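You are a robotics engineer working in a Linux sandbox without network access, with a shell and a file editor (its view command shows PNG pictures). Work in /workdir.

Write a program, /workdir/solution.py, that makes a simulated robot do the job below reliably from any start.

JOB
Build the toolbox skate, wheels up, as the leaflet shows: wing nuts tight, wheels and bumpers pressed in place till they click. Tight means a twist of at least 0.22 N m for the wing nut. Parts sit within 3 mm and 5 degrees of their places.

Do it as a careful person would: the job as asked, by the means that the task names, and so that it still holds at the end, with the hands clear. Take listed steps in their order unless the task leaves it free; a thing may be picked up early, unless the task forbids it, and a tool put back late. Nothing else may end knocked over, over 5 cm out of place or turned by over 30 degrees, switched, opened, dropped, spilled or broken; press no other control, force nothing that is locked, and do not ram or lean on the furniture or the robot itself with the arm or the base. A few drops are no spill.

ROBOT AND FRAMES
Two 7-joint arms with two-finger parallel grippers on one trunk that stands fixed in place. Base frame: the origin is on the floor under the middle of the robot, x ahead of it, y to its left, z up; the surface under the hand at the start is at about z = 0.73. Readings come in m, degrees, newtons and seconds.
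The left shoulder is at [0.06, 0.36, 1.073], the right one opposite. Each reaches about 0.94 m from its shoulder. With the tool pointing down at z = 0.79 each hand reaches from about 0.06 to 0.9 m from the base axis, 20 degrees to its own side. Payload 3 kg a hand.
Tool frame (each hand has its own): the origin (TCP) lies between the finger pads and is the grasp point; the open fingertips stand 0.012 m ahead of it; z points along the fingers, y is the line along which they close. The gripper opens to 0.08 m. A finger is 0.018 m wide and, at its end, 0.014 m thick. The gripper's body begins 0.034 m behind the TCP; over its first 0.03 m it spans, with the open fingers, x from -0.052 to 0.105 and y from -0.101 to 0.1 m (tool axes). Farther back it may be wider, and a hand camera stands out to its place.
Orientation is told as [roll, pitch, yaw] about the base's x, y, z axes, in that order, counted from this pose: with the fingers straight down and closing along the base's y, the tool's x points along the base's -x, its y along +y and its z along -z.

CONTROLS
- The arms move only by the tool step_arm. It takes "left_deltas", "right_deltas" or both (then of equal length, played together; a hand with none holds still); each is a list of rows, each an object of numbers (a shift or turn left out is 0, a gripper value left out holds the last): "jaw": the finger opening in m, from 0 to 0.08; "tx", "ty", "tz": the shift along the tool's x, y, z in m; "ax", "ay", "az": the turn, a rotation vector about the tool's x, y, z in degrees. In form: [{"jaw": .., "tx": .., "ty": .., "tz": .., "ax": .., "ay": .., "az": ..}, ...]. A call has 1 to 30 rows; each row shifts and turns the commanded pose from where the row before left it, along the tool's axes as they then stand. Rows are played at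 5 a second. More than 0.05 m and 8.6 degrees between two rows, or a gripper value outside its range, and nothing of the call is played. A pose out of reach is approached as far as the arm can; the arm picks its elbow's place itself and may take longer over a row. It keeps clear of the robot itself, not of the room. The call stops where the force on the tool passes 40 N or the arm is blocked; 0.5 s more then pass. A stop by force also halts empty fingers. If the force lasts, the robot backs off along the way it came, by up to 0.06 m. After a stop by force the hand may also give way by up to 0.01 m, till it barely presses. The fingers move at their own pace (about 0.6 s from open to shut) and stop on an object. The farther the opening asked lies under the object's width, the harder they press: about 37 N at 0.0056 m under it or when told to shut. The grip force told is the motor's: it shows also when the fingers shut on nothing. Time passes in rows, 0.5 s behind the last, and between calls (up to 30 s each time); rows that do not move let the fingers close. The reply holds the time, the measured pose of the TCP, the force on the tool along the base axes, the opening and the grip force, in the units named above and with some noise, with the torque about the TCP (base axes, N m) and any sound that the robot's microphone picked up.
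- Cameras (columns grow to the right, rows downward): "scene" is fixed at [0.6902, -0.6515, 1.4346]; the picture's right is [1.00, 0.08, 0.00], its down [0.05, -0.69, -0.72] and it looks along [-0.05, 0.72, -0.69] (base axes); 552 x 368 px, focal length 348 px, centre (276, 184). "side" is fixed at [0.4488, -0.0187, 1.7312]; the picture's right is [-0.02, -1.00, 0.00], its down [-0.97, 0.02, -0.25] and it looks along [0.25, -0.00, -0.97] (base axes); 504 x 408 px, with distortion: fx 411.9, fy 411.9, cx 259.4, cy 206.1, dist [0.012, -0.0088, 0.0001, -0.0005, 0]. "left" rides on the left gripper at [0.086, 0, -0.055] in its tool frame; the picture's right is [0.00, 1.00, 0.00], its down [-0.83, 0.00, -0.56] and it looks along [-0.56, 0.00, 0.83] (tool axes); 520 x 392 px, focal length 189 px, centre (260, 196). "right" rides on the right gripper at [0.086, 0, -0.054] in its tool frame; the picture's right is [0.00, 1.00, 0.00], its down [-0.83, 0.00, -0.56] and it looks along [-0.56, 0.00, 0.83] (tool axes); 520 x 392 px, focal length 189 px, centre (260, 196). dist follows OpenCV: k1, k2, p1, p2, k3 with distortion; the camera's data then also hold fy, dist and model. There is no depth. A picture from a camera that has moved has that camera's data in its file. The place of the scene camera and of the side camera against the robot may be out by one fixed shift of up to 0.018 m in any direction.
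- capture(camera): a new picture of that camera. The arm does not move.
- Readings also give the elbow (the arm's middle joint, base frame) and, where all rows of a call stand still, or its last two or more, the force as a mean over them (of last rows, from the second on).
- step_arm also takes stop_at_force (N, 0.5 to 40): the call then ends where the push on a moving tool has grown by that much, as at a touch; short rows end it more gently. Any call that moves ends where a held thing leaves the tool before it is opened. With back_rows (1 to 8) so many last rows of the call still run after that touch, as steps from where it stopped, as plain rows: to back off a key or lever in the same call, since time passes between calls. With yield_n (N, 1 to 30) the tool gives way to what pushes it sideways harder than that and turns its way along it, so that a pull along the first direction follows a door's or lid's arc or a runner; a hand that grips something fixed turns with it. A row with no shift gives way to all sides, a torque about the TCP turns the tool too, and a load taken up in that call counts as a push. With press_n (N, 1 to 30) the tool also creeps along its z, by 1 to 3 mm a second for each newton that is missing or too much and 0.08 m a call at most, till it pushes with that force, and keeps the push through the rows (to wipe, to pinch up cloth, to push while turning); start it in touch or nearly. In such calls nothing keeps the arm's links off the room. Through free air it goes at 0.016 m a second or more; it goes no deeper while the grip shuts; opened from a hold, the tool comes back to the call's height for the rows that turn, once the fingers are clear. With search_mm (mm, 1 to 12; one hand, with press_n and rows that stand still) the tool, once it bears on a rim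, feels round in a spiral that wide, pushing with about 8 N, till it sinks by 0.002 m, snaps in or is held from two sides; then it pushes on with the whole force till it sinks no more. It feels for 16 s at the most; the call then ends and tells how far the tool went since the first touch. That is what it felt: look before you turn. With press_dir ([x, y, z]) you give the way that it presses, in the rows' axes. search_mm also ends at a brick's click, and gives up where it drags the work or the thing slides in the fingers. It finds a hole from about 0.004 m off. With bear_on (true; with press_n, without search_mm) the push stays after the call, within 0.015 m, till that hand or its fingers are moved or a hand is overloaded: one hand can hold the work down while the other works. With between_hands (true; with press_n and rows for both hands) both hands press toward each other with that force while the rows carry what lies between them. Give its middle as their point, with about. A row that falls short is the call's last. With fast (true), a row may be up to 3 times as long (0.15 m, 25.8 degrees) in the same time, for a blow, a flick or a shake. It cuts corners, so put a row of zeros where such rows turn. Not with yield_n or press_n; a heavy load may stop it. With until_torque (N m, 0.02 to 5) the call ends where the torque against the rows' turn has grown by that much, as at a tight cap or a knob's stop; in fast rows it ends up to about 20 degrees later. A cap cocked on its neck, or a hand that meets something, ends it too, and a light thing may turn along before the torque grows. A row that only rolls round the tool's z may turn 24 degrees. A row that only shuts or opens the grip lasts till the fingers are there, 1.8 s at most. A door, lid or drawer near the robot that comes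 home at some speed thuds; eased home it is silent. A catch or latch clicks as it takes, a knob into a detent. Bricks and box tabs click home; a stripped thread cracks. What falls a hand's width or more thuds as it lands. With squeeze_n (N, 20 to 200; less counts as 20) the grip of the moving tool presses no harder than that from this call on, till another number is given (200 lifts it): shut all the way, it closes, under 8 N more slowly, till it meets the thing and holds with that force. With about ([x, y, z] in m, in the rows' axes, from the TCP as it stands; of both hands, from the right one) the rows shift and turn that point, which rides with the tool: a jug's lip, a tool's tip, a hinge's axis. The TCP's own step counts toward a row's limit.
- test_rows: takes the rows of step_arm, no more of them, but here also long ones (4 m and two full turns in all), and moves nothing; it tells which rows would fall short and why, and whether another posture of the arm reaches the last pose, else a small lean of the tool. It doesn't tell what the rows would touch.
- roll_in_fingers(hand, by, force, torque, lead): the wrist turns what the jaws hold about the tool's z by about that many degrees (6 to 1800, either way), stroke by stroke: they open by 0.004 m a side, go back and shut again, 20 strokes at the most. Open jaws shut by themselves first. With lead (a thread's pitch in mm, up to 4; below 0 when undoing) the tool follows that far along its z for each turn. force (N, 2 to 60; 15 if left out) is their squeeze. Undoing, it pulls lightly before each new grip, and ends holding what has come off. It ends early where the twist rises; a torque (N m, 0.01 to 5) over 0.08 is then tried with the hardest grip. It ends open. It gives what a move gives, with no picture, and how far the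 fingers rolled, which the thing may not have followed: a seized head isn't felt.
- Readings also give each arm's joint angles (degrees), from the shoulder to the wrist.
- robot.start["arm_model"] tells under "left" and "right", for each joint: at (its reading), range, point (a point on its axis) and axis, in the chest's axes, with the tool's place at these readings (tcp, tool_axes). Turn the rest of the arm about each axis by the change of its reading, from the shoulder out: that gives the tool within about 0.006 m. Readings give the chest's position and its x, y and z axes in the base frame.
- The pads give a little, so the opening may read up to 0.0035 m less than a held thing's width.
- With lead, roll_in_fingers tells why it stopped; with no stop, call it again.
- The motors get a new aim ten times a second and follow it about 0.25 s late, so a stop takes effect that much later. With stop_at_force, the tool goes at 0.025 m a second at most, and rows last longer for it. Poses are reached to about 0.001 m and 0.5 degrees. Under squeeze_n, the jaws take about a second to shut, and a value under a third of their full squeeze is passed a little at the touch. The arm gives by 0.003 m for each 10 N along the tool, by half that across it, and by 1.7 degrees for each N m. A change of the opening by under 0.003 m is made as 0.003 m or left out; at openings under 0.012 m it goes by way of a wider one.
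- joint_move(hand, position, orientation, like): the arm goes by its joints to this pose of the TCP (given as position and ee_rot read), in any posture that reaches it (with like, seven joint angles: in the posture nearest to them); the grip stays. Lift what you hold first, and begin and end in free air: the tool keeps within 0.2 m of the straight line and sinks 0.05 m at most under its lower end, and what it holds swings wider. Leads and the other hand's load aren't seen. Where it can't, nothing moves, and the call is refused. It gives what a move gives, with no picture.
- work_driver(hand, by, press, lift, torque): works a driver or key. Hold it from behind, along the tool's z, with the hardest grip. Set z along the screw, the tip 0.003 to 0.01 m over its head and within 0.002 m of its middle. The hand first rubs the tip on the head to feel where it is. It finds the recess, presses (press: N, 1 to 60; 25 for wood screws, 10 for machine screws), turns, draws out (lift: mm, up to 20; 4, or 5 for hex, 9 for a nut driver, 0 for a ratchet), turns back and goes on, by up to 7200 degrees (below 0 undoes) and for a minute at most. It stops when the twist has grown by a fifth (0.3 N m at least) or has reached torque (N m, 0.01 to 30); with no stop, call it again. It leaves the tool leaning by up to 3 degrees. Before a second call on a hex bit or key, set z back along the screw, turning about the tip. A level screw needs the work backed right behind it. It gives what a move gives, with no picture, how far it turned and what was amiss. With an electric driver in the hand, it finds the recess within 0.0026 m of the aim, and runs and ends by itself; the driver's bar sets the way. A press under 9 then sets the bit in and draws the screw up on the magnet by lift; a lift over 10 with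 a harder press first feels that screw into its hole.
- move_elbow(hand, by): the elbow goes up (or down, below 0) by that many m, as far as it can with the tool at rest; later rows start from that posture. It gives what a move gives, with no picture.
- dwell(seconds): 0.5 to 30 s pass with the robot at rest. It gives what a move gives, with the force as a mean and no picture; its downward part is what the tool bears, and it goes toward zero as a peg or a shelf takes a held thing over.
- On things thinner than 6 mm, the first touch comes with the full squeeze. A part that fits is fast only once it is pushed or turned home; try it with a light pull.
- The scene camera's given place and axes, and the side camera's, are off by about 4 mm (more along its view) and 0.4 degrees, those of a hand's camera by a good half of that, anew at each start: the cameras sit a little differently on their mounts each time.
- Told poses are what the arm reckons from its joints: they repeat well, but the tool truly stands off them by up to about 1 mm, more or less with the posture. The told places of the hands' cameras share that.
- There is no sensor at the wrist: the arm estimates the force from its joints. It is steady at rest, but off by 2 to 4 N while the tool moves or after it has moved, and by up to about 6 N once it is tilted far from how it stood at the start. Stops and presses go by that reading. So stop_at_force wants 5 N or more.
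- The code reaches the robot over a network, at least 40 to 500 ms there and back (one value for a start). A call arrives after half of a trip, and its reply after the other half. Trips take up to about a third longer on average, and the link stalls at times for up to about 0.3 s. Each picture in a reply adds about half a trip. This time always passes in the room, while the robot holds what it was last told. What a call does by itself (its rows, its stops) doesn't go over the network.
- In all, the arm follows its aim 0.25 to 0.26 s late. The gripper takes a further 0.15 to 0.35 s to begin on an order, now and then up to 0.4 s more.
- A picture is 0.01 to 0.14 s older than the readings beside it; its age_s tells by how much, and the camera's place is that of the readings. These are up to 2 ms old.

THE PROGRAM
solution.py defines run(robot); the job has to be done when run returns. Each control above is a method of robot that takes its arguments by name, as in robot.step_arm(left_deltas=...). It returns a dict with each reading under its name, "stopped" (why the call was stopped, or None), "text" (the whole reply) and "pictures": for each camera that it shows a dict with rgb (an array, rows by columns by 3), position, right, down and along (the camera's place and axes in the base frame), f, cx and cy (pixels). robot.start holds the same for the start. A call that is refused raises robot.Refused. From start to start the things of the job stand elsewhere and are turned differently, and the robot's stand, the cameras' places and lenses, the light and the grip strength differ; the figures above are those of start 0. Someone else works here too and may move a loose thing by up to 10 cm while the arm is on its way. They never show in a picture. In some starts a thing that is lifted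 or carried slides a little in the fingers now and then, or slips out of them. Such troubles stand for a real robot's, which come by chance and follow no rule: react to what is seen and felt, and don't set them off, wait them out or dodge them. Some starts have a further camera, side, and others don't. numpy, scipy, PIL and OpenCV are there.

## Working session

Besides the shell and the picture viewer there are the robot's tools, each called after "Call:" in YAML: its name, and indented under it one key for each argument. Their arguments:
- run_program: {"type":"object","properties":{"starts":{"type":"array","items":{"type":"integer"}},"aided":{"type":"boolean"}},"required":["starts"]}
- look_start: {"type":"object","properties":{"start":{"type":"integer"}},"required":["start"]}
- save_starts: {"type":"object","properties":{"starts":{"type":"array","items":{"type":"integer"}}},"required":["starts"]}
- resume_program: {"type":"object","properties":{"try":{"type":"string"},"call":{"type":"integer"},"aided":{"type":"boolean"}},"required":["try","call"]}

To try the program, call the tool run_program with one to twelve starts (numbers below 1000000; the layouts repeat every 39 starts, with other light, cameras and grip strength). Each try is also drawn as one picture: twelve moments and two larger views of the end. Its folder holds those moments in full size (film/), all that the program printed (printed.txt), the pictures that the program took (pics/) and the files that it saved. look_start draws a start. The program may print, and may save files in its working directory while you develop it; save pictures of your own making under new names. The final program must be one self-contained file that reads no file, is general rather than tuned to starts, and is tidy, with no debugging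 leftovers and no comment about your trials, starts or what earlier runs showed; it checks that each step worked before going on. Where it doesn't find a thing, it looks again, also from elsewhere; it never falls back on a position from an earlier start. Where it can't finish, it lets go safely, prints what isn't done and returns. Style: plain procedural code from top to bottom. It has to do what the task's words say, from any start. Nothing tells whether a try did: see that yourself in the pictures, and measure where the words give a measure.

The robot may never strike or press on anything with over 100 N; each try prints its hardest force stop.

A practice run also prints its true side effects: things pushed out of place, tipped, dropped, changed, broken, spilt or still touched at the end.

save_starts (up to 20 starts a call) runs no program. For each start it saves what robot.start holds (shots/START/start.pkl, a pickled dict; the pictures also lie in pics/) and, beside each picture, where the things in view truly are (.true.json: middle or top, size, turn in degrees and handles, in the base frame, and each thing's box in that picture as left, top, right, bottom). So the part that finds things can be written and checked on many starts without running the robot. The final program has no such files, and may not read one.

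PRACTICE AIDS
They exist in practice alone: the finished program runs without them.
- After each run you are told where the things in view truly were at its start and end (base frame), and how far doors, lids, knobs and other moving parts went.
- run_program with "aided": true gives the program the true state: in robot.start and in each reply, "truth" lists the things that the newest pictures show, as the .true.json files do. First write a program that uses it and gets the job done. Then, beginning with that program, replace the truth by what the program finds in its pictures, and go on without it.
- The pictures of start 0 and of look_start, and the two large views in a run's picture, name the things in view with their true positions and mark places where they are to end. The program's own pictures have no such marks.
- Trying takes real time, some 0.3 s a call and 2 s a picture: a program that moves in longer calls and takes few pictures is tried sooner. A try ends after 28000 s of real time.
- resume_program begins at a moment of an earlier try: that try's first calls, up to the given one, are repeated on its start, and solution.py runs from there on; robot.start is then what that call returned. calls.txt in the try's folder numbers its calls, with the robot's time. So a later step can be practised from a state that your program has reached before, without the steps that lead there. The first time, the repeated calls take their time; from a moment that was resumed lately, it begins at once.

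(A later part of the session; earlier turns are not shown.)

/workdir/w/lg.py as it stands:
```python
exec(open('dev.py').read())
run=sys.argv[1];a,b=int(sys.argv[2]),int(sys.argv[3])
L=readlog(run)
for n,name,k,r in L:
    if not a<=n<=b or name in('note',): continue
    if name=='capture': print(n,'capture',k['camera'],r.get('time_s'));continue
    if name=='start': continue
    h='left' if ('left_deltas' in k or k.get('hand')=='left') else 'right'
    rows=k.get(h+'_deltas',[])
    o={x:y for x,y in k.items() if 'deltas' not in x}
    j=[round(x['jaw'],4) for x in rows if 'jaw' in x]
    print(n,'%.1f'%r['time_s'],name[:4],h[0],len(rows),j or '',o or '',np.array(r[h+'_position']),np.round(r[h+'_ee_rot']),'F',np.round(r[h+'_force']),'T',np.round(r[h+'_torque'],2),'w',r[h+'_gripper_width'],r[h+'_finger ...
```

View /workdir/w/m.png

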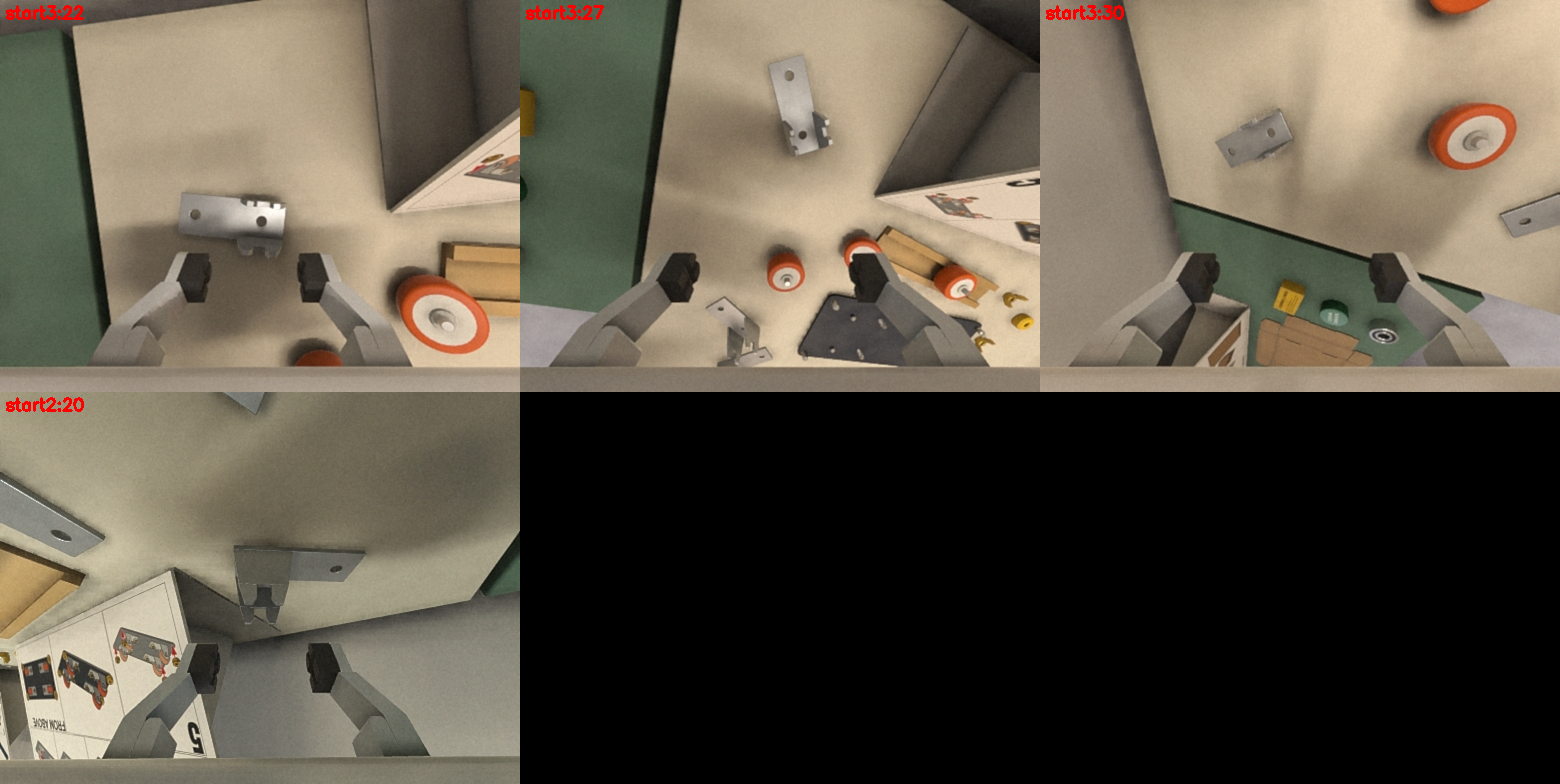

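```bash
cd /workdir; grep -n "" runs/014_start66/notes.txt | sed -n '/PLAN bumper/,$p' | grep -v "elbow\|unw\|deck" | cut -d: -f2- | cut -c1-130; cd w;  python3 lg.py 014_start66 474 481 | cut -c1-220; python3 lg.py 014_start66 524 531 | cut -c1-220
```

```text
412 1294s PLAN bumper right 1 5 1.87 [0.884 -0.434 0.737]
414 1302s refind bumper 0.92 [-1.6 0.2 0.1] 8.03
417 1310s grip bumper 28.60 36.40 [0.4 -0.1 -0.6]
420 1319s in hand bumper 0.24 [-0.0 0.1 0.0 0.0 -0.0 0.0] 0.67 [3.1 -0.1 -3.4 0.0 -20.5 0.0]
422 1321s in hand bumper 0.67 [0.0 0.2 -0.0 -0.0 -0.1 0.0] 0.65 [0.0 0.3 -0.0 -0.0 -0.5 0.0]
426 1328s bumper over 9.56 32.90
427 1333s search [1.1 -1.3 1.7] stopped in row 1 (right hand): it sank and bears again, or is held fro 
428 1336s press 22 1.16  [1.1 1.3 1.0]
429 1339s press 30 -3.54  [0.3 1.5 5.4]
430 1342s press 36 -4.24  [-0.5 1.2 5.0]
431 1344s pulled 1.10 [4.6 2.8 -3.5]
433 1346s seat bumper 0.88 [0.8 -1.7 0.0]
433 1346s PLAN bumper right None 16 9.48 [0.930 -0.357 0.737]
436 1360s refind bumper 0.91 [-0.9 0.6 0.1] 7.83
438 1366s grip bumper 28.10 34.80 [0.6 0.6 0.3]
443 1384s set down bumper False 0.38
448 1395s spot bumper [0.448 -0.043 0.737] 0.96
448 1395s PLAN bumper right 2 1 1.32 [0.449 -0.043 0.737]
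450 1401s refind bumper 0.98 [0.1 0.3 -0.0] 7.84
452 1407s grip bumper 28.10 36.20 [-0.1 -0.5 -0.3]
454 1411s in hand bumper 0.33 [0.0 -0.2 0.0 0.0 0.0 0.0] 0.56 [-0.9 -0.0 2.5 -0.0 2.3 -0.0]
458 1418s bumper over 12.43 28.20
459 1422s search [-0.2 -0.3 3.9] stopped in row 1 (right hand): it sank and bears again, or is held fro 
460 1424s press 22 2.13 snap [-0.1 -1.4 3.1]
462 1427s seat bumper 0.93 [-0.0 0.4 -0.0]
462 1427s PLAN bumper right 3 1 2.08 [0.620 -0.393 0.737]
464 1434s refind bumper 0.97 [-0.1 0.3 0.0] 0.13
466 1440s grip bumper 28.60 35.40 [-0.7 0.2 -0.7]
468 1446s in hand bumper 0.24 [0.0 0.1 0.0 0.0 0.0 -0.0] 0.54 [3.5 0.1 -4.2 0.0 -21.7 0.0]
470 1449s in hand bumper 0.51 [-0.0 -0.2 -0.0 0.0 -0.1 0.0] 0.71 [2.8 0.0 -5.3 0.0 -11.2 0.0]
472 1451s in hand bumper 0.68 [0.0 0.1 -0.0 -0.0 0.0 0.0] 0.69 [0.0 0.1 -0.0 -0.0 0.4 0.0]
476 1459s bumper over 4.50 32.80
477 1462s press 22 -1.40  [0.3 1.1 0.8]
478 1465s press 30 -4.40  [-1.7 -0.8 3.5]
479 1468s press 36 -10.30  [1.1 0.6 2.2]
480 1469s pulled 3.50 [1.7 1.2 -0.6]
483 1472s in hand bumper 0.40 [-0.0 -0.4 -0.0 0.0 0.0 0.0] 0.75 [-1.9 -0.2 11.9 -0.0 3.1 0.0]
483 1472s FAILED the bumper has slid too far in the fingers
485 1480s in hand bumper 0.70 [0.0 0.0 0.0 -0.0 0.2 -0.0] 0.99 [0.0 0.1 1.4 0.0 -8.0 0.0]
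487 1486s set down bumper False 4.76
492 1496s spot bumper [0.465 -0.030 0.737] 0.96
492 1496s PLAN bumper right 3 1 1.99 [0.792 -0.376 0.737]
495 1505s refind bumper 0.94 [-0.5 0.2 0.0] 8.05
497 1510s grip bumper 28.10 36.20 [-0.2 0.2 0.2]
499 1515s in hand bumper 0.56 [0.0 -0.4 0.0 0.0 0.1 -0.0] 0.67 [0.9 -0.2 -0.1 0.0 -0.9 0.0]
501 1520s bumper over 11.25 28.20
502 1524s search [-0.8 -0.6 1.5] stopped in row 1 (right hand): it sank and bears again, or is held fro 
503 1527s press 22 1.35  [1.6 1.3 3.2]
504 1530s press 30 -2.15 snap [4.2 1.8 -2.0]
506 1533s seat bumper 0.93 [-0.1 -0.4 0.0]
506 1533s PLAN bumper left 0 1 2.22 [0.465 -0.029 0.737]
510 1546s refind bumper 0.97 [-1.3 -1.1 -0.0] 11.81
512 1552s grip bumper 28.80 36.20 [0.6 0.7 -0.9]
514 1558s in hand bumper 0.28 [0.0 -0.2 0.0 0.0 -0.0 0.0] 0.55 [0.9 0.0 1.5 0.0 -0.7 0.0]
516 1564s bumper over 1.62 33.00
517 1566s press 22 1.62  [0.8 1.4 0.8]
518 1570s press 30 -0.98  [1.1 0.8 1.8]
519 1574s press 36 -1.48  [-0.4 1.0 0.9]
520 1575s pulled 2.10 [-2.4 0.1 -1.2]
523 1578s in hand bumper 0.29 [0.0 -0.8 0.0 0.0 0.0 -0.0] 0.72 [0.7 -0.2 1.7 -0.0 -2.3 -0.0]
525 1584s bumper over 8.91 33.00
526 1590s search [2.2 1.2 0.8] stopped in row 1 (left hand): it sank and bears again, or is held from 
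527 1592s press 22 0.81  [0.3 -0.2 -0.7]
528 1596s press 30 0.71  [-3.7 1.5 3.5]
529 1599s press 36 0.71  [-3.6 0.0 2.7]
530 1601s pulled 2.20 [0.4 -0.7 -2.4]
533 1604s in hand bumper 0.52 [0.0 -0.1 0.0 0.0 -0.3 0.0] 0.72 [0.6 0.0 -1.2 -0.0 -5.5 -0.0]
535 1606s in hand bumper 0.73 [-0.0 0.0 -0.0 -0.0 -0.0 0.0] 0.76 [-0.7 0.1 1.0 -0.0 1.7 0.0]
537 1610s bumper over 10.39 33.00
538 1616s search [1.7 1.1 1.7] stopped in row 1 (left hand): it sank and bears again, or is held from 
539 1619s press 22 0.99  [1.1 0.5 -0.4]
540 1622s press 30 -0.41  [0.2 0.4 3.7]
541 1626s press 36 -0.71  [-2.7 0.8 4.8]
542 1627s pulled 1.30 [-0.7 -0.2 -3.1]
544 1630s seat bumper 0.95 [0.4 0.5 0.0]
474 1454.1 step r 1   [ 0.581  -0.2191  0.7797] [  0.  41. -90.] F [-0.  0.  2.] T [ 0.16 -0.11 -0.02] w 0.0286 35.9 J   
475 1455.2 step r 1   [ 0.5816 -0.2207  0.7804] [ -0.  41. -90.] F [-0.  1. -0.] T [-0.08  0.18 -0.04] w 0.0286 35.7 J   
476 1458.7 step r 12  {'stop_at_force': 13} [ 0.5812 -0.2204  0.7681] [  0.  41. -90.] F [-1.  1.  1.] T [-0.07  0.01 -0.22] w 0.0328 35.5 J  stopped in row 12 (right hand): the force on the tool changed by as much as wa
477 1461.9 step r 17  {'stop_at_force': 22} [ 0.5816 -0.2189  0.7622] [  0.  41. -90.] F [0. 1. 1.] T [-0.07  0.13  0.17] w 0.0323 36.0 J  stopped in row 11 (right hand): the force on the tool changed by as much as was a
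478 1465.0 step r 13  {'stop_at_force': 30} [ 0.5808 -0.221   0.7592] [ -0.  41. -90.] F [-2. -1.  4.] T [-0.16  0.03  0.14] w 0.0323 36.0 J  stopped in row 11 (right hand): the force on the tool changed by as much as wa
479 1467.6 step r 11  {'stop_at_force': 36} [ 0.5812 -0.2212  0.7533] [  0.  40. -90.] F [1. 1. 2.] T [-0.02  0.11 -0.09] w 0.0322 36.2 J  stopped in row 9 (right hand): the force on the tool passed its limit at 86 N (th
480 1469.1 step r 3   [ 0.5806 -0.221   0.7568] [ -0.  40. -90.] F [ 2.  1. -1.] T [-0.05  0.2  -0.24] w 0.0322 36.2 J   
481 1470.9 step r 4   [ 0.5813 -0.2192  0.7935] [ -0.  41. -90.] F [ 1.  0. -2.] T [ 0.09  0.3  -0.05] w 0.0322 35.5 J   
524 1580.4 step l 1   [0.7061 0.0962 0.7672] [-0. 11. 45.] F [ 0.  0. -1.] T [-0.2  -0.07  0.24] w 0.033 36.1 J   
525 1583.6 step l 12  {'stop_at_force': 13} [0.7074 0.0974 0.7594] [-0. 11. 45.] F [ 3.  1. -1.] T [-0.23 -0.02  0.18] w 0.033 35.8 J  stopped in row 11 (left hand): the force on the tool changed by as much as was asked;
526 1589.9 step l 1  {'press_n': 13, 'search_mm': 3, 'press_dir': [-0.18566661538557705, 0.006859875704778917, 0.9825888509628934]} [0.7082 0.0974 0.7513] [ 0. 11. 44.] F [-0.  0.  0.] T [-0.19 -0.12  0.19] w 0.033 36.3 
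527 1592.5 step l 14  {'stop_at_force': 22} [0.7083 0.0976 0.7513] [ 0. 11. 44.] F [ 0. -0. -1.] T [-0.12 -0.05  0.24] w 0.033 35.7 J  stopped in row 8 (left hand): the force on the tool changed by as much as was asked; 
528 1595.5 step l 14  {'stop_at_force': 30} [0.7086 0.0978 0.7512] [ 0. 11. 44.] F [-4.  2.  4.] T [-0.19 -0.04  0.22] w 0.033 35.8 J  stopped in row 10 (left hand): the force on the tool changed by as much as was asked;
529 1599.0 step l 14  {'stop_at_force': 36} [0.7087 0.0979 0.7512] [ 0. 11. 45.] F [-4.  0.  3.] T [-0.18 -0.09  0.22] w 0.033 36.5 J  stopped in row 13 (left hand): the force on the tool passed its limit at 44 N (the re
530 1600.6 step l 3   [0.7084 0.0976 0.7534] [ 0. 11. 45.] F [ 0. -1. -2.] T [-0.19  0.    0.32] w 0.033 36.3 J   
531 1602.3 step l 3   [0.7063 0.0957 0.7812] [ 0. 11. 45.] F [ 1. -0. -2.] T [-0.23  0.03  0.2 ] w 0.033 36.2 J   
```

```bash
cd /workdir/src; wc -l *; cat a_shapes.py e_move.py
```

```text
  209 a_shapes.py
  254 b_vision.py
  279 c_find.py
  115 d_room.py
  341 e_move.py
  280 f_plan.py
  365 g_handle.py
   86 h_run.py
 1929 total
"""Builds the toolbox skate in the leaflet's order: forks, wing nuts, wheels, corner bumpers.

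The parts are found by fitting their outlines to the pictures of the hand cameras. Each is taken with
a grip that also suits its place on the deck; where there is none, it is set down and taken afresh.
Poses are 4 x 4 matrices in the base frame. Lengths are in m, but the parts' dimensions are in mm.
"""
from itertools import combinations

import cv2
import numpy as np
from scipy.spatial import ConvexHull
from scipy.spatial.transform import Rotation

MM = 0.001
TABLE = 0.73
DECK_TOP = TABLE + 8 * MM
HANDS = ("left", "right")
KINDS = ("fork", "wing nut", "wheel", "bumper")
inv = np.linalg.inv
norm = np.linalg.norm

# What is known of the robot and the room; filled in as the job goes on.
state = {}


class Failed(Exception):
    """A step did not work; it may be tried again."""


# ---------------------------------------------------------------- poses

def frame(position=(0, 0, 0), roll=0, pitch=0, yaw=0):
    pose = np.eye(4)
    pose[:3, :3] = Rotation.from_euler("xyz", [roll, pitch, yaw], degrees=True).as_matrix()
    pose[:3, 3] = position
    return pose


def twist(shift_and_turn):
    pose = np.eye(4)
    pose[:3, :3] = cv2.Rodrigues(np.array(shift_and_turn[3:6], float))[0]
    pose[:3, 3] = shift_and_turn[:3]
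    return pose


def shifted(pose, shift):
    pose = pose.copy()
    pose[..., :3, 3] += shift
    return pose


def raised(pose, height):
    return shifted(pose, (0, 0, height))


def apply(pose, points):
    return points @ pose[:3, :3].T + pose[:3, 3]


def distance(a, b):
    return norm(a[..., :3, 3] - b[..., :3, 3], axis=-1)


def angle(a, b):
    trace = (a[..., :3, :3] * b[..., :3, :3]).sum((-1, -2))
    return np.degrees(np.arccos(np.clip((trace - 1) / 2, -1, 1)))


def yaw_of(pose):
    return np.degrees(np.arctan2(pose[1, 0], pose[0, 0]))


def tilt_of(poses):
    """How far the z axis is from pointing up (degrees)."""
    return np.degrees(np.arccos(np.clip(poses[..., 2, 2], -1, 1)))


def unit(vectors):
    return vectors / np.maximum(norm(vectors, axis=-1, keepdims=True), 1e-12)


DOWN = frame(pitch=180)


# ---------------------------------------------------------------- shapes

def box(x, y, z):
    return np.array([(i, j, k) for i in x for j in y for k in z], float)


def prism(outline, y):
    return np.array([(x, j, z) for x, z in outline for j in y], float)


def ring(radius, z, centre=(0, 0), n=24):
    a = np.arange(n) * 2 * np.pi / n
    return np.c_[centre[0] + radius * np.cos(a), centre[1] + radius * np.sin(a), np.full(n, z)]


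def lathe(profile, centre=(0, 0), n=24):
    return np.vstack([ring(radius, z, centre, n) for radius, z in profile])


def shape(solids, marks=(), step=1.5):
    """A body of convex solids, with its edges sampled. Marks are (closed line, normal's z) on its faces."""
    solids = [np.array(corners, float) * MM for corners in solids]
    edges, planes = [], []
    for corners in solids:
        hull = ConvexHull(corners)
        planes.append(np.unique(hull.equations.round(6), axis=0))
        for i, triangle in enumerate(hull.simplices):
            for k, j in enumerate(hull.neighbors[i]):
                first, second = hull.equations[i, :3], hull.equations[j, :3]
                if j > i and first @ second < 0.9999:
                    edges.append((*corners[np.delete(triangle, k)], first, second, first @ second < 0.7))
    for line, up in marks:
        line = np.array(line, float) * MM
        edges += [(a, b, (0, 0, up), (0, 0, up), True) for a, b in zip(line, np.roll(line, 1, axis=0))]
    samples = []
    for a, b, first, second, sharp in edges:
        length = norm(b - a) / (step * MM)
        n = max(1, round(length))
        samples += [np.r_[a + (b - a) * (i + 0.5) / n, unit(b - a), first, second, sharp, length / n]
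                    for i in range(n)]
    samples = np.array(samples)
    touched = sum((samples[:, :3] @ p[:, :3].T + p[:, 3]).max(1) < 0.05 * MM for p in planes)
    corners = np.vstack(solids)
    return dict(solids=solids, planes=planes, samples=samples[touched < 2], corners=corners,
                middle=(corners.min(0) + corners.max(0)) / 2)


def fork_shape():
    """Origin: under the axle, at the locating hole; x points away from the tail."""
    solids = [box((-72, 20), (-18, 18), (0, 3.5))]
    for side in (1, -1):
        cheek = (side * 14.8, side * 18)
        solids.append(prism([(-20, 3.5), (20, 3.5), (15, 30.5), (-15, 30.5)], cheek))
        for k in (1, -1):
            prong = [(15, 30.5), (11, 43), (7, 43), (4.5, 39.8), (4.5, 30.5)]
            solids.append(prism([(k * x, z) for x, z in prong], cheek))
    return shape(solids, [(ring(4.55, z, (x, 0), 16), up) for x in (0, -58) for z, up in ((3.5, 1), (0, -1))], 2)


def nut_shape():
    """Origin: the middle of the foot; the wings lie along x."""
    wing = [(8.4, 0.6), (17.4, 11.4), (16.9, 18.4), (12.25, 18.6), (6.1, 9)]
    solids = [lathe([(8.3, 0), (8.3, 9.5)])] + [prism([(k * x, z) for x, z in wing], (-1.55, 1.55)) for k in (1, -1)]
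    return shape(solids, [(ring(4.4, 9.5, n=16), 1), (ring(4.4, 0, n=16), -1)], 1.2)


def wheel_shape():
    """Origin: the middle; the axle lies along z."""
    tread = [(22 + 3 * np.cos(a), k * (8 + 3 * np.sin(a))) for a in np.radians([0, 30, 60, 90]) for k in (1, -1)]
    solids = [lathe(tread, n=48), lathe([(3.75, -20), (3.75, 20)], n=12)]
    return shape(solids, [(ring(17.7, k * 11.2, n=36), k) for k in (1, -1)], 2.5)


def bumper_shape():
    """Origin: the middle; either face may be up."""
    body = lathe([(14, -7), (17, -4.5), (17, 4.5), (14, 7)], n=48)
    return shape([body], [(ring(5.35, 7 * k, n=16), k) for k in (1, -1)], 2)


def deck_shape():
    """Origin: the middle of the top; the long side lies along y."""
    corners = [(i, j) for i in (1, -1) for j in (1, -1)]
    solids = [np.vstack([lathe([(12, 0), (12, -4)], (63 * i, 158 * j)) for i, j in corners])]
    for i, j in corners:
        for x, y, radius, height in ((41, 55, 4, 13.5), (41, 113, 3.5, 8.3), (63, 158, 5, 12.3)):
            solids.append(lathe([(radius, 0), (radius, height - 1), (radius - 1, height)], (i * x, j * y), 12))
    return shape(solids, step=2.5)


def leaflet_shape():
    """Origin: the middle of the lower edge; x runs up the sheet. The marks are its panels and a dark drawing."""
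    panels = [(8, 139, -201, -49.5), (8, 139, 101, 201), (139, 269, -201, -101), (139, 269, 0, 101), (37, 93, -192, -58)]
    marks = [([(a, c, 0), (b, c, 0), (b, d, 0), (a, d, 0)], 1) for a, b, c, d in panels]
    return shape([box((0, 299), (-210, 210), (-1, 0))], marks, 6)


SHAPES = {
    "fork": fork_shape(),
    "wing nut": nut_shape(),
    "wheel": wheel_shape(),
    "bumper": bumper_shape(),
    "deck": deck_shape(),
    "tray": shape([box((-28, 28), (-130, 130), (0, 5))]
                  + [box((16 * k, 28 * k), (-130, 130), (5, 12)) for k in (1, -1)], step=5),
    "leaflet": leaflet_shape(),
}


def resting(kind, roll=0, pitch=0, height=0):
    """The pose of a part that rests, turned like this, on the table at the base frame's origin."""
    pose = frame(roll=roll, pitch=pitch)
    middle = apply(pose, SHAPES[kind]["middle"])
    lowest = apply(pose, SHAPES[kind]["corners"])[:, 2].min()
    return shifted(pose, (-middle[0], -middle[1], TABLE + height * MM - lowest))


def middle_of(kind, pose):
    return apply(pose, SHAPES[kind]["middle"])


def finger_solids(opening):
    """The two fingers in the tool frame, in m."""
    finger = np.vstack([box((-9.5, 9.5), (0, 14), [12]), box((-10.5, 10.5), (0, 16), [-9]),
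                        box((-13, 13), (0, 28), [-36])]) * MM
    return [(finger + (0, opening / 2, 0)) * (1, k, 1) for k in (1, -1)]


# ---------------------------------------------------------------- moving

def tool(hand):
    return frame(state["reply"][hand + "_position"], *state["reply"][hand + "_ee_rot"]) @ DOWN


def opening_of(hand):
    return state["reply"][hand + "_gripper_width"]


def holding(hand, width):
    """Whether the jaws press on a thing of about this width; rubber is squashed a good deal."""
    return (max(0.68 * width - 2 * MM, 1 * MM) < opening_of(hand) < width + 6.5 * MM
            and state["reply"][hand + "_finger_force"] > 1.5)


def command(name, **arguments):
    """Gives the robot an order that moves it; tells why that was stopped, if it was."""
    try:
        state["reply"] = getattr(state["robot"], name)(**arguments)
    except state["robot"].Refused as refusal:
        raise Failed(f"refused: {refusal}") from None
    state["heard"] += str(state["reply"].get("heard") or "")
    return state["reply"]["stopped"]


def play(hand, rows, **options):
    for first in range(0, len(rows), 30):
        stopped = command("step_arm", **{hand + "_deltas": rows[first:first + 30]}, **options)
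        if stopped:
            return stopped
    return None


def rows_along(poses):
    rows = []
    for here, there in zip(poses, poses[1:]):
        step = inv(here) @ there
        values = np.r_[step[:3, 3], Rotation.from_matrix(step[:3, :3]).as_rotvec(degrees=True)]
        rows.append(dict(zip(("tx", "ty", "tz", "ax", "ay", "az"), map(float, values))))
    return rows


def straight(start, goal, step=0.04):
    """Poses from start to goal, both included."""
    turn = Rotation.from_matrix(start[:3, :3].T @ goal[:3, :3]).as_rotvec()
    n = int(np.ceil(max(distance(start, goal) / step, angle(start, goal) / 8, 1)))
    return [shifted(start @ twist(np.r_[0, 0, 0, turn * i / n]), (goal - start)[:3, 3] * i / n) for i in range(n + 1)]


def move(hand, goal, step=0.04, **options):
    return play(hand, rows_along(straight(tool(hand), goal, step)), **options)


def settle(hand, goal, within):
    """Brings the tool to a near pose in free air. Small corrections are made short, as the joints stick and slip."""
    for _ in range(3):
        off = (goal - tool(hand))[:3, 3]
        if norm(off * (1, 1, 0.5)) < within and angle(tool(hand), goal) < 0.8:
            break
        if move(hand, shifted(goal, -unit(off) * 0.3 * norm(off) * (norm(off) < 2 * MM)), 0.02):
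            raise Failed("the arm was stopped")
    if distance(tool(hand), goal) > 3 * MM or angle(tool(hand), goal) > 2:
        raise Failed("the arm fell short")


def set_jaws(hand, opening, **options):
    play(hand, [{"jaw": float(np.clip(opening, 0, 0.08))}], **options)


def leaning(z):
    """The smallest turn that takes straight down into the direction z."""
    axis = np.cross((0, 0, -1), z)
    return twist(np.r_[0, 0, 0, unit(axis) * np.arctan2(norm(axis), -z[2])])


def crossing(start, goal, via, extra_turn, step):
    """Poses of a way between two poses over a via point; lean, spin and height change evenly."""
    spins = [inv(leaning(pose[:3, 2])) @ pose @ inv(DOWN) for pose in (start, goal)]
    first, last = (yaw_of(spin) for spin in spins)
    turn = (last - first + 180) % 360 - 180
    turn -= extra_turn * np.sign(turn)
    corners = np.array([start[:2, 3], via, goal[:2, 3]])
    marks = np.cumsum(np.r_[0, norm(np.diff(corners, axis=0), axis=1) + 1e-9])
    lean = np.degrees(np.arccos(np.clip(start[:3, 2] @ goal[:3, 2], -1, 1)))
    n = int(np.ceil(max(marks[-1] / step, abs(goal - start)[2, 3] / 0.025, np.hypot(turn, 1.1 * lean) / 7.5, 1)))
    poses = []
    for s in np.linspace(0, 1, n + 1):
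        between = start + s * (goal - start)
        x, y = (np.interp(s * marks[-1], marks, values) for values in corners.T)
        poses.append(shifted(leaning(unit(between[:3, 2])) @ frame(yaw=first + s * turn) @ DOWN, (x, y, between[2, 3])))
    return np.array(poses)


def via_points(hand, start, goal, room, laden):
    """Points to pass over, the best first. A laden hand keeps to the bare table, where a fall does no harm."""
    a, b = start[:2, 3], goal[:2, 3]
    inward = unit(state["shoulder"][hand][:2] - (a + b) / 2)
    points = (a + b) / 2 + np.outer((0, 0.06, -0.07, 0.14), inward)
    if not laden:
        return points
    ticks = np.arange(-0.28, 0.281, 0.04)
    grid = (a + b) / 2 + box(ticks, ticks, [0])[:, :2]
    harm = 1 + smooth(np.clip(room["heights"] - TABLE, 0, 0.03) / (3 * MM) + np.float32(20) * ~state["table"], 14)
    costs = 0
    for end in (a, b):
        cells = cell_of(end + (grid - end) * np.linspace(0.02, 0.98, 25)[:, None, None])
        costs = costs + harm[cells[..., 0], cells[..., 1]].mean(0) * norm(grid - end, axis=1)
    return np.vstack([grid[np.argsort(costs)[:12:2]], points])


def over_things(poses, boxes, tops, gap):
    """The poses, raised where the hand needs it to pass over things, with gentle slopes."""
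    points = np.vstack([box(*(np.linspace(a, b, 2 + int((b - a) / 0.016)) for a, b in sides)) for sides in boxes])
    needed = np.array([pose[2, 3] + gap - height_over(tops, apply(pose, points)).min() for pose in poses])
    apart = abs(np.arange(len(poses)) - np.arange(len(poses))[:, None])
    heights = np.maximum(needed - 0.02 * np.maximum(apart - 1, 0), poses[:, 2, 3] - 0.025 * apart).max(1)
    return shifted(poses, np.outer(heights - poses[:, 2, 3], (0, 0, 1)))


def plan_way(hand, start, goal, boxes, room, laden):
    """A free way from pose to pose: up, across and down. Parts are carried low and slowly."""
    spin_low, spin_high = state["spin range"][hand]
    tops = dict(heights=cv2.dilate(room["heights"], disc(4)))
    vias = via_points(hand, start, goal, room, laden)
    for gap in (0.011 if laden else 0.016, 0.04, 0.08, 0.13):
        for via in vias:
            for extra_turn in (0, 360):
                poses = crossing(start, goal, via, extra_turn, 0.02 if laden else 0.04)
                if laden:
                    poses[1:-1, 2, 3] = min(start[2, 3], goal[2, 3])
                poses = over_things(poses, boxes, tops, gap)
                stretch, roll, bend, spin, _ = posture(hand, poses)
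                limit = max(FULL_STRETCH, stretch[0], stretch[-1]) + 1 * MM
                if (abs(np.diff(spin)).max() > 60 or stretch.max() > limit or stretch.min() < 0.235
                        or spin[1:].min() < spin_low or spin[1:].max() > spin_high
                        or bend[1:].min() < 10 or abs(roll[1:]).max() > 130):
                    continue
                if all(clearance(hand, pose[None], boxes, room)[0] > 4 * MM for pose in poses):
                    return straight(start, poses[0], 0.02), list(poses), straight(poses[-1], goal, 0.02)
    raise Failed("no free way")


def parked(hand):
    return distance(tool(hand), state["rest"][hand]) < 0.05


def travel(hand, goal, opening=None):
    """Takes the hand, and what it holds, to a pose in free air. The other hand makes room first."""
    if goal is not state["rest"][hand]:
        park(HANDS[hand == "left"])
    held = state["held"] if state["held"] and state["held"]["hand"] == hand else None
    boxes = hand_boxes(max(opening_of(hand), opening or 0), held)
    for _ in range(3):
        rows = []
        for leg in plan_way(hand, tool(hand), goal, boxes, make_room(things_about()), held is not None):
            if distance(leg[0], leg[-1]) > 0.1 * MM or len(leg) > 2 or angle(leg[0], leg[-1]) > 0.1:
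                rows += rows_along(leg) + [{}]
        if opening is not None:
            rows += [{} for _ in range(5 - len(rows))]
            rows[min(2, len(rows) - 5)]["jaw"] = float(opening)
        stopped = play(hand, rows)
        if not (stopped and "left the tool" in stopped and held and holding(hand, held["width"])):
            break
        note("still held", opening_of(hand) / MM)
    if stopped:
        raise Failed(stopped)
    if goal is not state["rest"][hand] and abs(elbow_swing(hand)) > 25:
        note("elbow", elbow_swing(hand), state["reply"][hand + "_joint angles"])
        command("move_elbow", hand=hand, by=0.3)
        note("elbow", elbow_swing(hand), state["reply"][hand + "_joint angles"], (tool(hand) - goal)[:3, 3] / MM)
    if distance(tool(hand), goal) > 0.03 or angle(tool(hand), goal) > 8:
        raise Failed("the arm fell short")


def elbow_swing(hand):
    """How far the elbow has swung aside from its highest place (degrees)."""
    shoulder = state["shoulder"][hand]
    line = unit(posture(hand, tool(hand)[None])[4][0, 1] - shoulder)
    across, elbow = unit(np.cross((0, 0, 1), line)), state["reply"][hand + "_elbow"] - shoulder
    return np.degrees(np.arctan2(elbow @ across, elbow @ np.cross(line, across)))


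def wound_up(hand, limit):
    """Whether the shoulder's joints have turned against each other, as they do over many moves."""
    return abs(state["reply"][hand + "_joint angles"][2]) > limit


def park(hand):
    """Takes an empty hand out of the way and unwinds its arm there."""
    rest = state["rest"][hand]
    if not parked(hand):
        try:
            travel(hand, rest)
        except Failed:
            move(hand, raised(tool(hand), max(TABLE + 0.16 - tool(hand)[2, 3], 0)))
    if wound_up(hand, 25) or not parked(hand):
        note("unwind", state["reply"][hand + "_joint angles"])
        command("joint_move", hand=hand, position=rest[:3, 3].tolist(), orientation=[0, 0, float(yaw_of(rest @ DOWN))],
                like=[-40, 0, 0, 140, 0, 46, -30])
        note("unwound", state["reply"][hand + "_joint angles"])
    if not parked(hand):
        raise Failed(f"the {hand} arm is in the way")


def look(hand):
    picture = state["robot"].capture(camera=hand)["pictures"][hand]
    view = make_view(picture, hand, opening_of(hand))
    if hand in state["table colour"]:
        add_colours(view)
    return view


# ---------------------------------------------------------------- looking round

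def lookouts(hand, again=0):
    """Tool poses that show the deck and this hand's side of the table from four sides; others each time."""
    side = 1 if hand == "left" else -1
    spots = [(-0.07, 0.20, 0.23, 18, 0), (0.12, 0.2, 0.19, -14, -10), (-0.03, 0.16, 0.17, 0, -85),
             (-0.12, 0.08, 0.20, 0, -185)]
    centre = np.r_[state["deck"][:2, 3], TABLE] + apply(frame(yaw=137 * again), np.array([0.04 * min(again, 3), 0, 0]))
    poses = []
    for x, y, z, pitch, yaw in spots:
        pose = frame(centre + (x, side * y, z), pitch=pitch, yaw=side * (yaw + 25 * (again % 3))) @ DOWN
        inward = unit((state["shoulder"][hand] - pose[:3, 3]) * (1, 1, 0))
        steps = np.array([shifted(pose, inward * 0.02 * i) for i in range(10)])
        poses.append(steps[np.argmin(strain(hand, steps) + np.arange(10) * 0.01)])
    return poses


def look_from(hand, poses):
    views = []
    for pose in poses:
        try:
            travel(hand, pose, 0.08)
        except Failed:
            continue
        views.append(look(hand))
    return views


def views_of(point, height, count):
    """Pictures of a point on the table from several sides, by the hand that is best placed for it."""
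    hand = min(HANDS, key=lambda hand: norm(state["shoulder"][hand] - point) + 0.12 * parked(hand))
    inward = unit((state["shoulder"][hand] - point) * (1, 1, 0))
    room, boxes = make_room(things_about()), hand_boxes(0.08)
    sights = []
    for yaw in range(0, 360, 20):
        poses = np.array([frame(np.r_[point[:2], TABLE + height + rise] + pull * inward) @ leaning((0, 0, -1) - lean * inward)
                          @ frame(yaw=yaw) @ DOWN
                          for pull, lean in ((0, 0), (0.03, 0), (0.04, 0.25), (0.08, 0.25), (0.13, 0.4)) for rise in (0, 0.04)])
        seen = (inv(poses @ state["mount"][hand]) @ np.r_[point, 1])[:, :3]
        poses = poses[(abs(seen[:, 0]) < 0.9 * seen[:, 2]) & (abs(seen[:, 1] / seen[:, 2] - 0.25) < 0.55) & (strain(hand, poses) < 4)]
        sights += list(poses[clearance(hand, poses, boxes, room) > 0.02][:1]) if len(poses) else []
    if not sights:
        return []
    eyes = unit((np.array(sights) @ state["mount"][hand])[:, :3, 3] - point)
    chosen = max(combinations(range(len(sights)), min(count, len(sights))),
                 key=lambda some: min(0.6, *(norm(eyes[i] - eyes[j]) for i, j in combinations(some, 2)), 1)
                 - sum(angle(sights[i], tool(hand)) for i in some) / 5000)
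    poses = np.array(sights)[list(chosen)]
    spins = posture(hand, poses)[3]
    return look_from(hand, poses[np.argsort(spins * np.sign(spins.mean() - state["reply"][hand + "_joint angles"][6]))])


def search(kind, around=None):
    """Looks for the missing parts of a kind: round a point, or else all over the table."""
    if around is not None:
        views = views_of(around, 0.15, 2)
    else:
        views = [view for hand in sorted(HANDS, key=parked)
                 for view in look_from(hand, lookouts(hand, state["searches"][kind]))]
        if views and support("deck", state["deck"], views, False) < 0.3:
            turned = [state["deck"] @ frame(yaw=yaw) for yaw in range(-30, 31, 3)]
            score, deck = best_fit("deck", turned, views, 110, 4, (10, 10, 0, 0, 0, 3), 2, False)
            state["deck"] = deck if score > 0.35 else state["deck"]
    views = unexplained(kind, views)
    spots = colour_spots(kind, views, 12, around) if views else []
    found = [(*fit_resting(kind, views, spot), spot) for spot in spots]
    for score, pose, spot in sorted(found, key=lambda item: -item[0])[:3 if around is not None else 8]:
        if missing(kind) <= 0:
            break
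        note("spot", kind, spot, score)
        if score < 0.68 or over_deck(spot):
            near = unexplained(kind, views_of(spot, 0.085, 3))
            if len(near) < 2:
                continue
            resting_score, resting_pose = fit_resting(kind, near, spot)
            score, pose = fit_tumbled(kind, near, spot)
            note("tumbled", resting_score, score, middle_of(kind, pose) * 1000, tilt_of(pose))
            if resting_score > score - 0.04:
                score, pose = resting_score, resting_pose
        if score > SURE:
            add_part(kind, score, pose)


def begin(robot):
    start, model = robot.start, robot.start["arm_model"]
    state.clear()
    state.update({
        "robot": robot, "reply": start, "heard": "", "held": None, "lost": None, "loose": [], "calibrated": set(),
        "deck": None, "tray": None, "leaflet": None, "table colour": {}, "failures": [], "searches": dict.fromkeys(KINDS, 0),
        "grips": {kind: list(GRIPS[kind]) for kind in KINDS},
        "clutter": np.zeros(GRID.shape[:2], bool), "table": np.ones(GRID.shape[:2], bool),
        "mounted": {kind: [] for kind in KINDS}, "mount error": {hand: np.eye(4) for hand in HANDS},
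        "shoulder": {hand: np.add(model[hand]["point"][0], start["chest position"]) for hand in HANDS},
        "spin range": {hand: model[hand]["range"][6] for hand in HANDS},
        "spin sense": {hand: np.sign(model[hand]["axis"][6][2]) for hand in HANDS},
        "rest": {hand: frame((0.42, side * 0.66, 0.98), yaw=side * 10) @ DOWN for hand, side in zip(HANDS, (1, -1))},
    })
    state["mount"] = {hand: inv(tool(hand)) @ told_camera(start["pictures"][hand]) for hand in HANDS}
    return [make_view(start["pictures"][hand], hand, opening_of(hand)) for hand in HANDS]


def survey(first_views):
    """Finds the deck, corrects both cameras on it, and finds everything else. Tells whether there is a deck."""
    state["deck"] = find_deck(first_views)
    for hand in HANDS:
        if state["deck"] is None:
            side = 1 if hand == "left" else -1
            first_views += look_from(hand, [frame((0.5, side * y, 1.02), pitch=10) @ DOWN for y in (0.3, 0.05)])
            state["deck"] = find_deck(first_views)
    if state["deck"] is None:
        return False
    views = []
    for hand in HANDS[::-1]:
        own = [view for view in first_views if view["hand"] == hand] + look_from(hand, lookouts(hand))
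        calibrate(own)
        learn_table_colour(own)
        views += own
    for view in views:
        add_colours(view)
    map_table(views)
    state["tray"] = find_tray(views)
    state["leaflet"] = find_leaflet(views)
    for kind in ("fork", "wheel", "bumper", "wing nut"):
        list_parts(kind, views)
    map_clutter()
    return True
```

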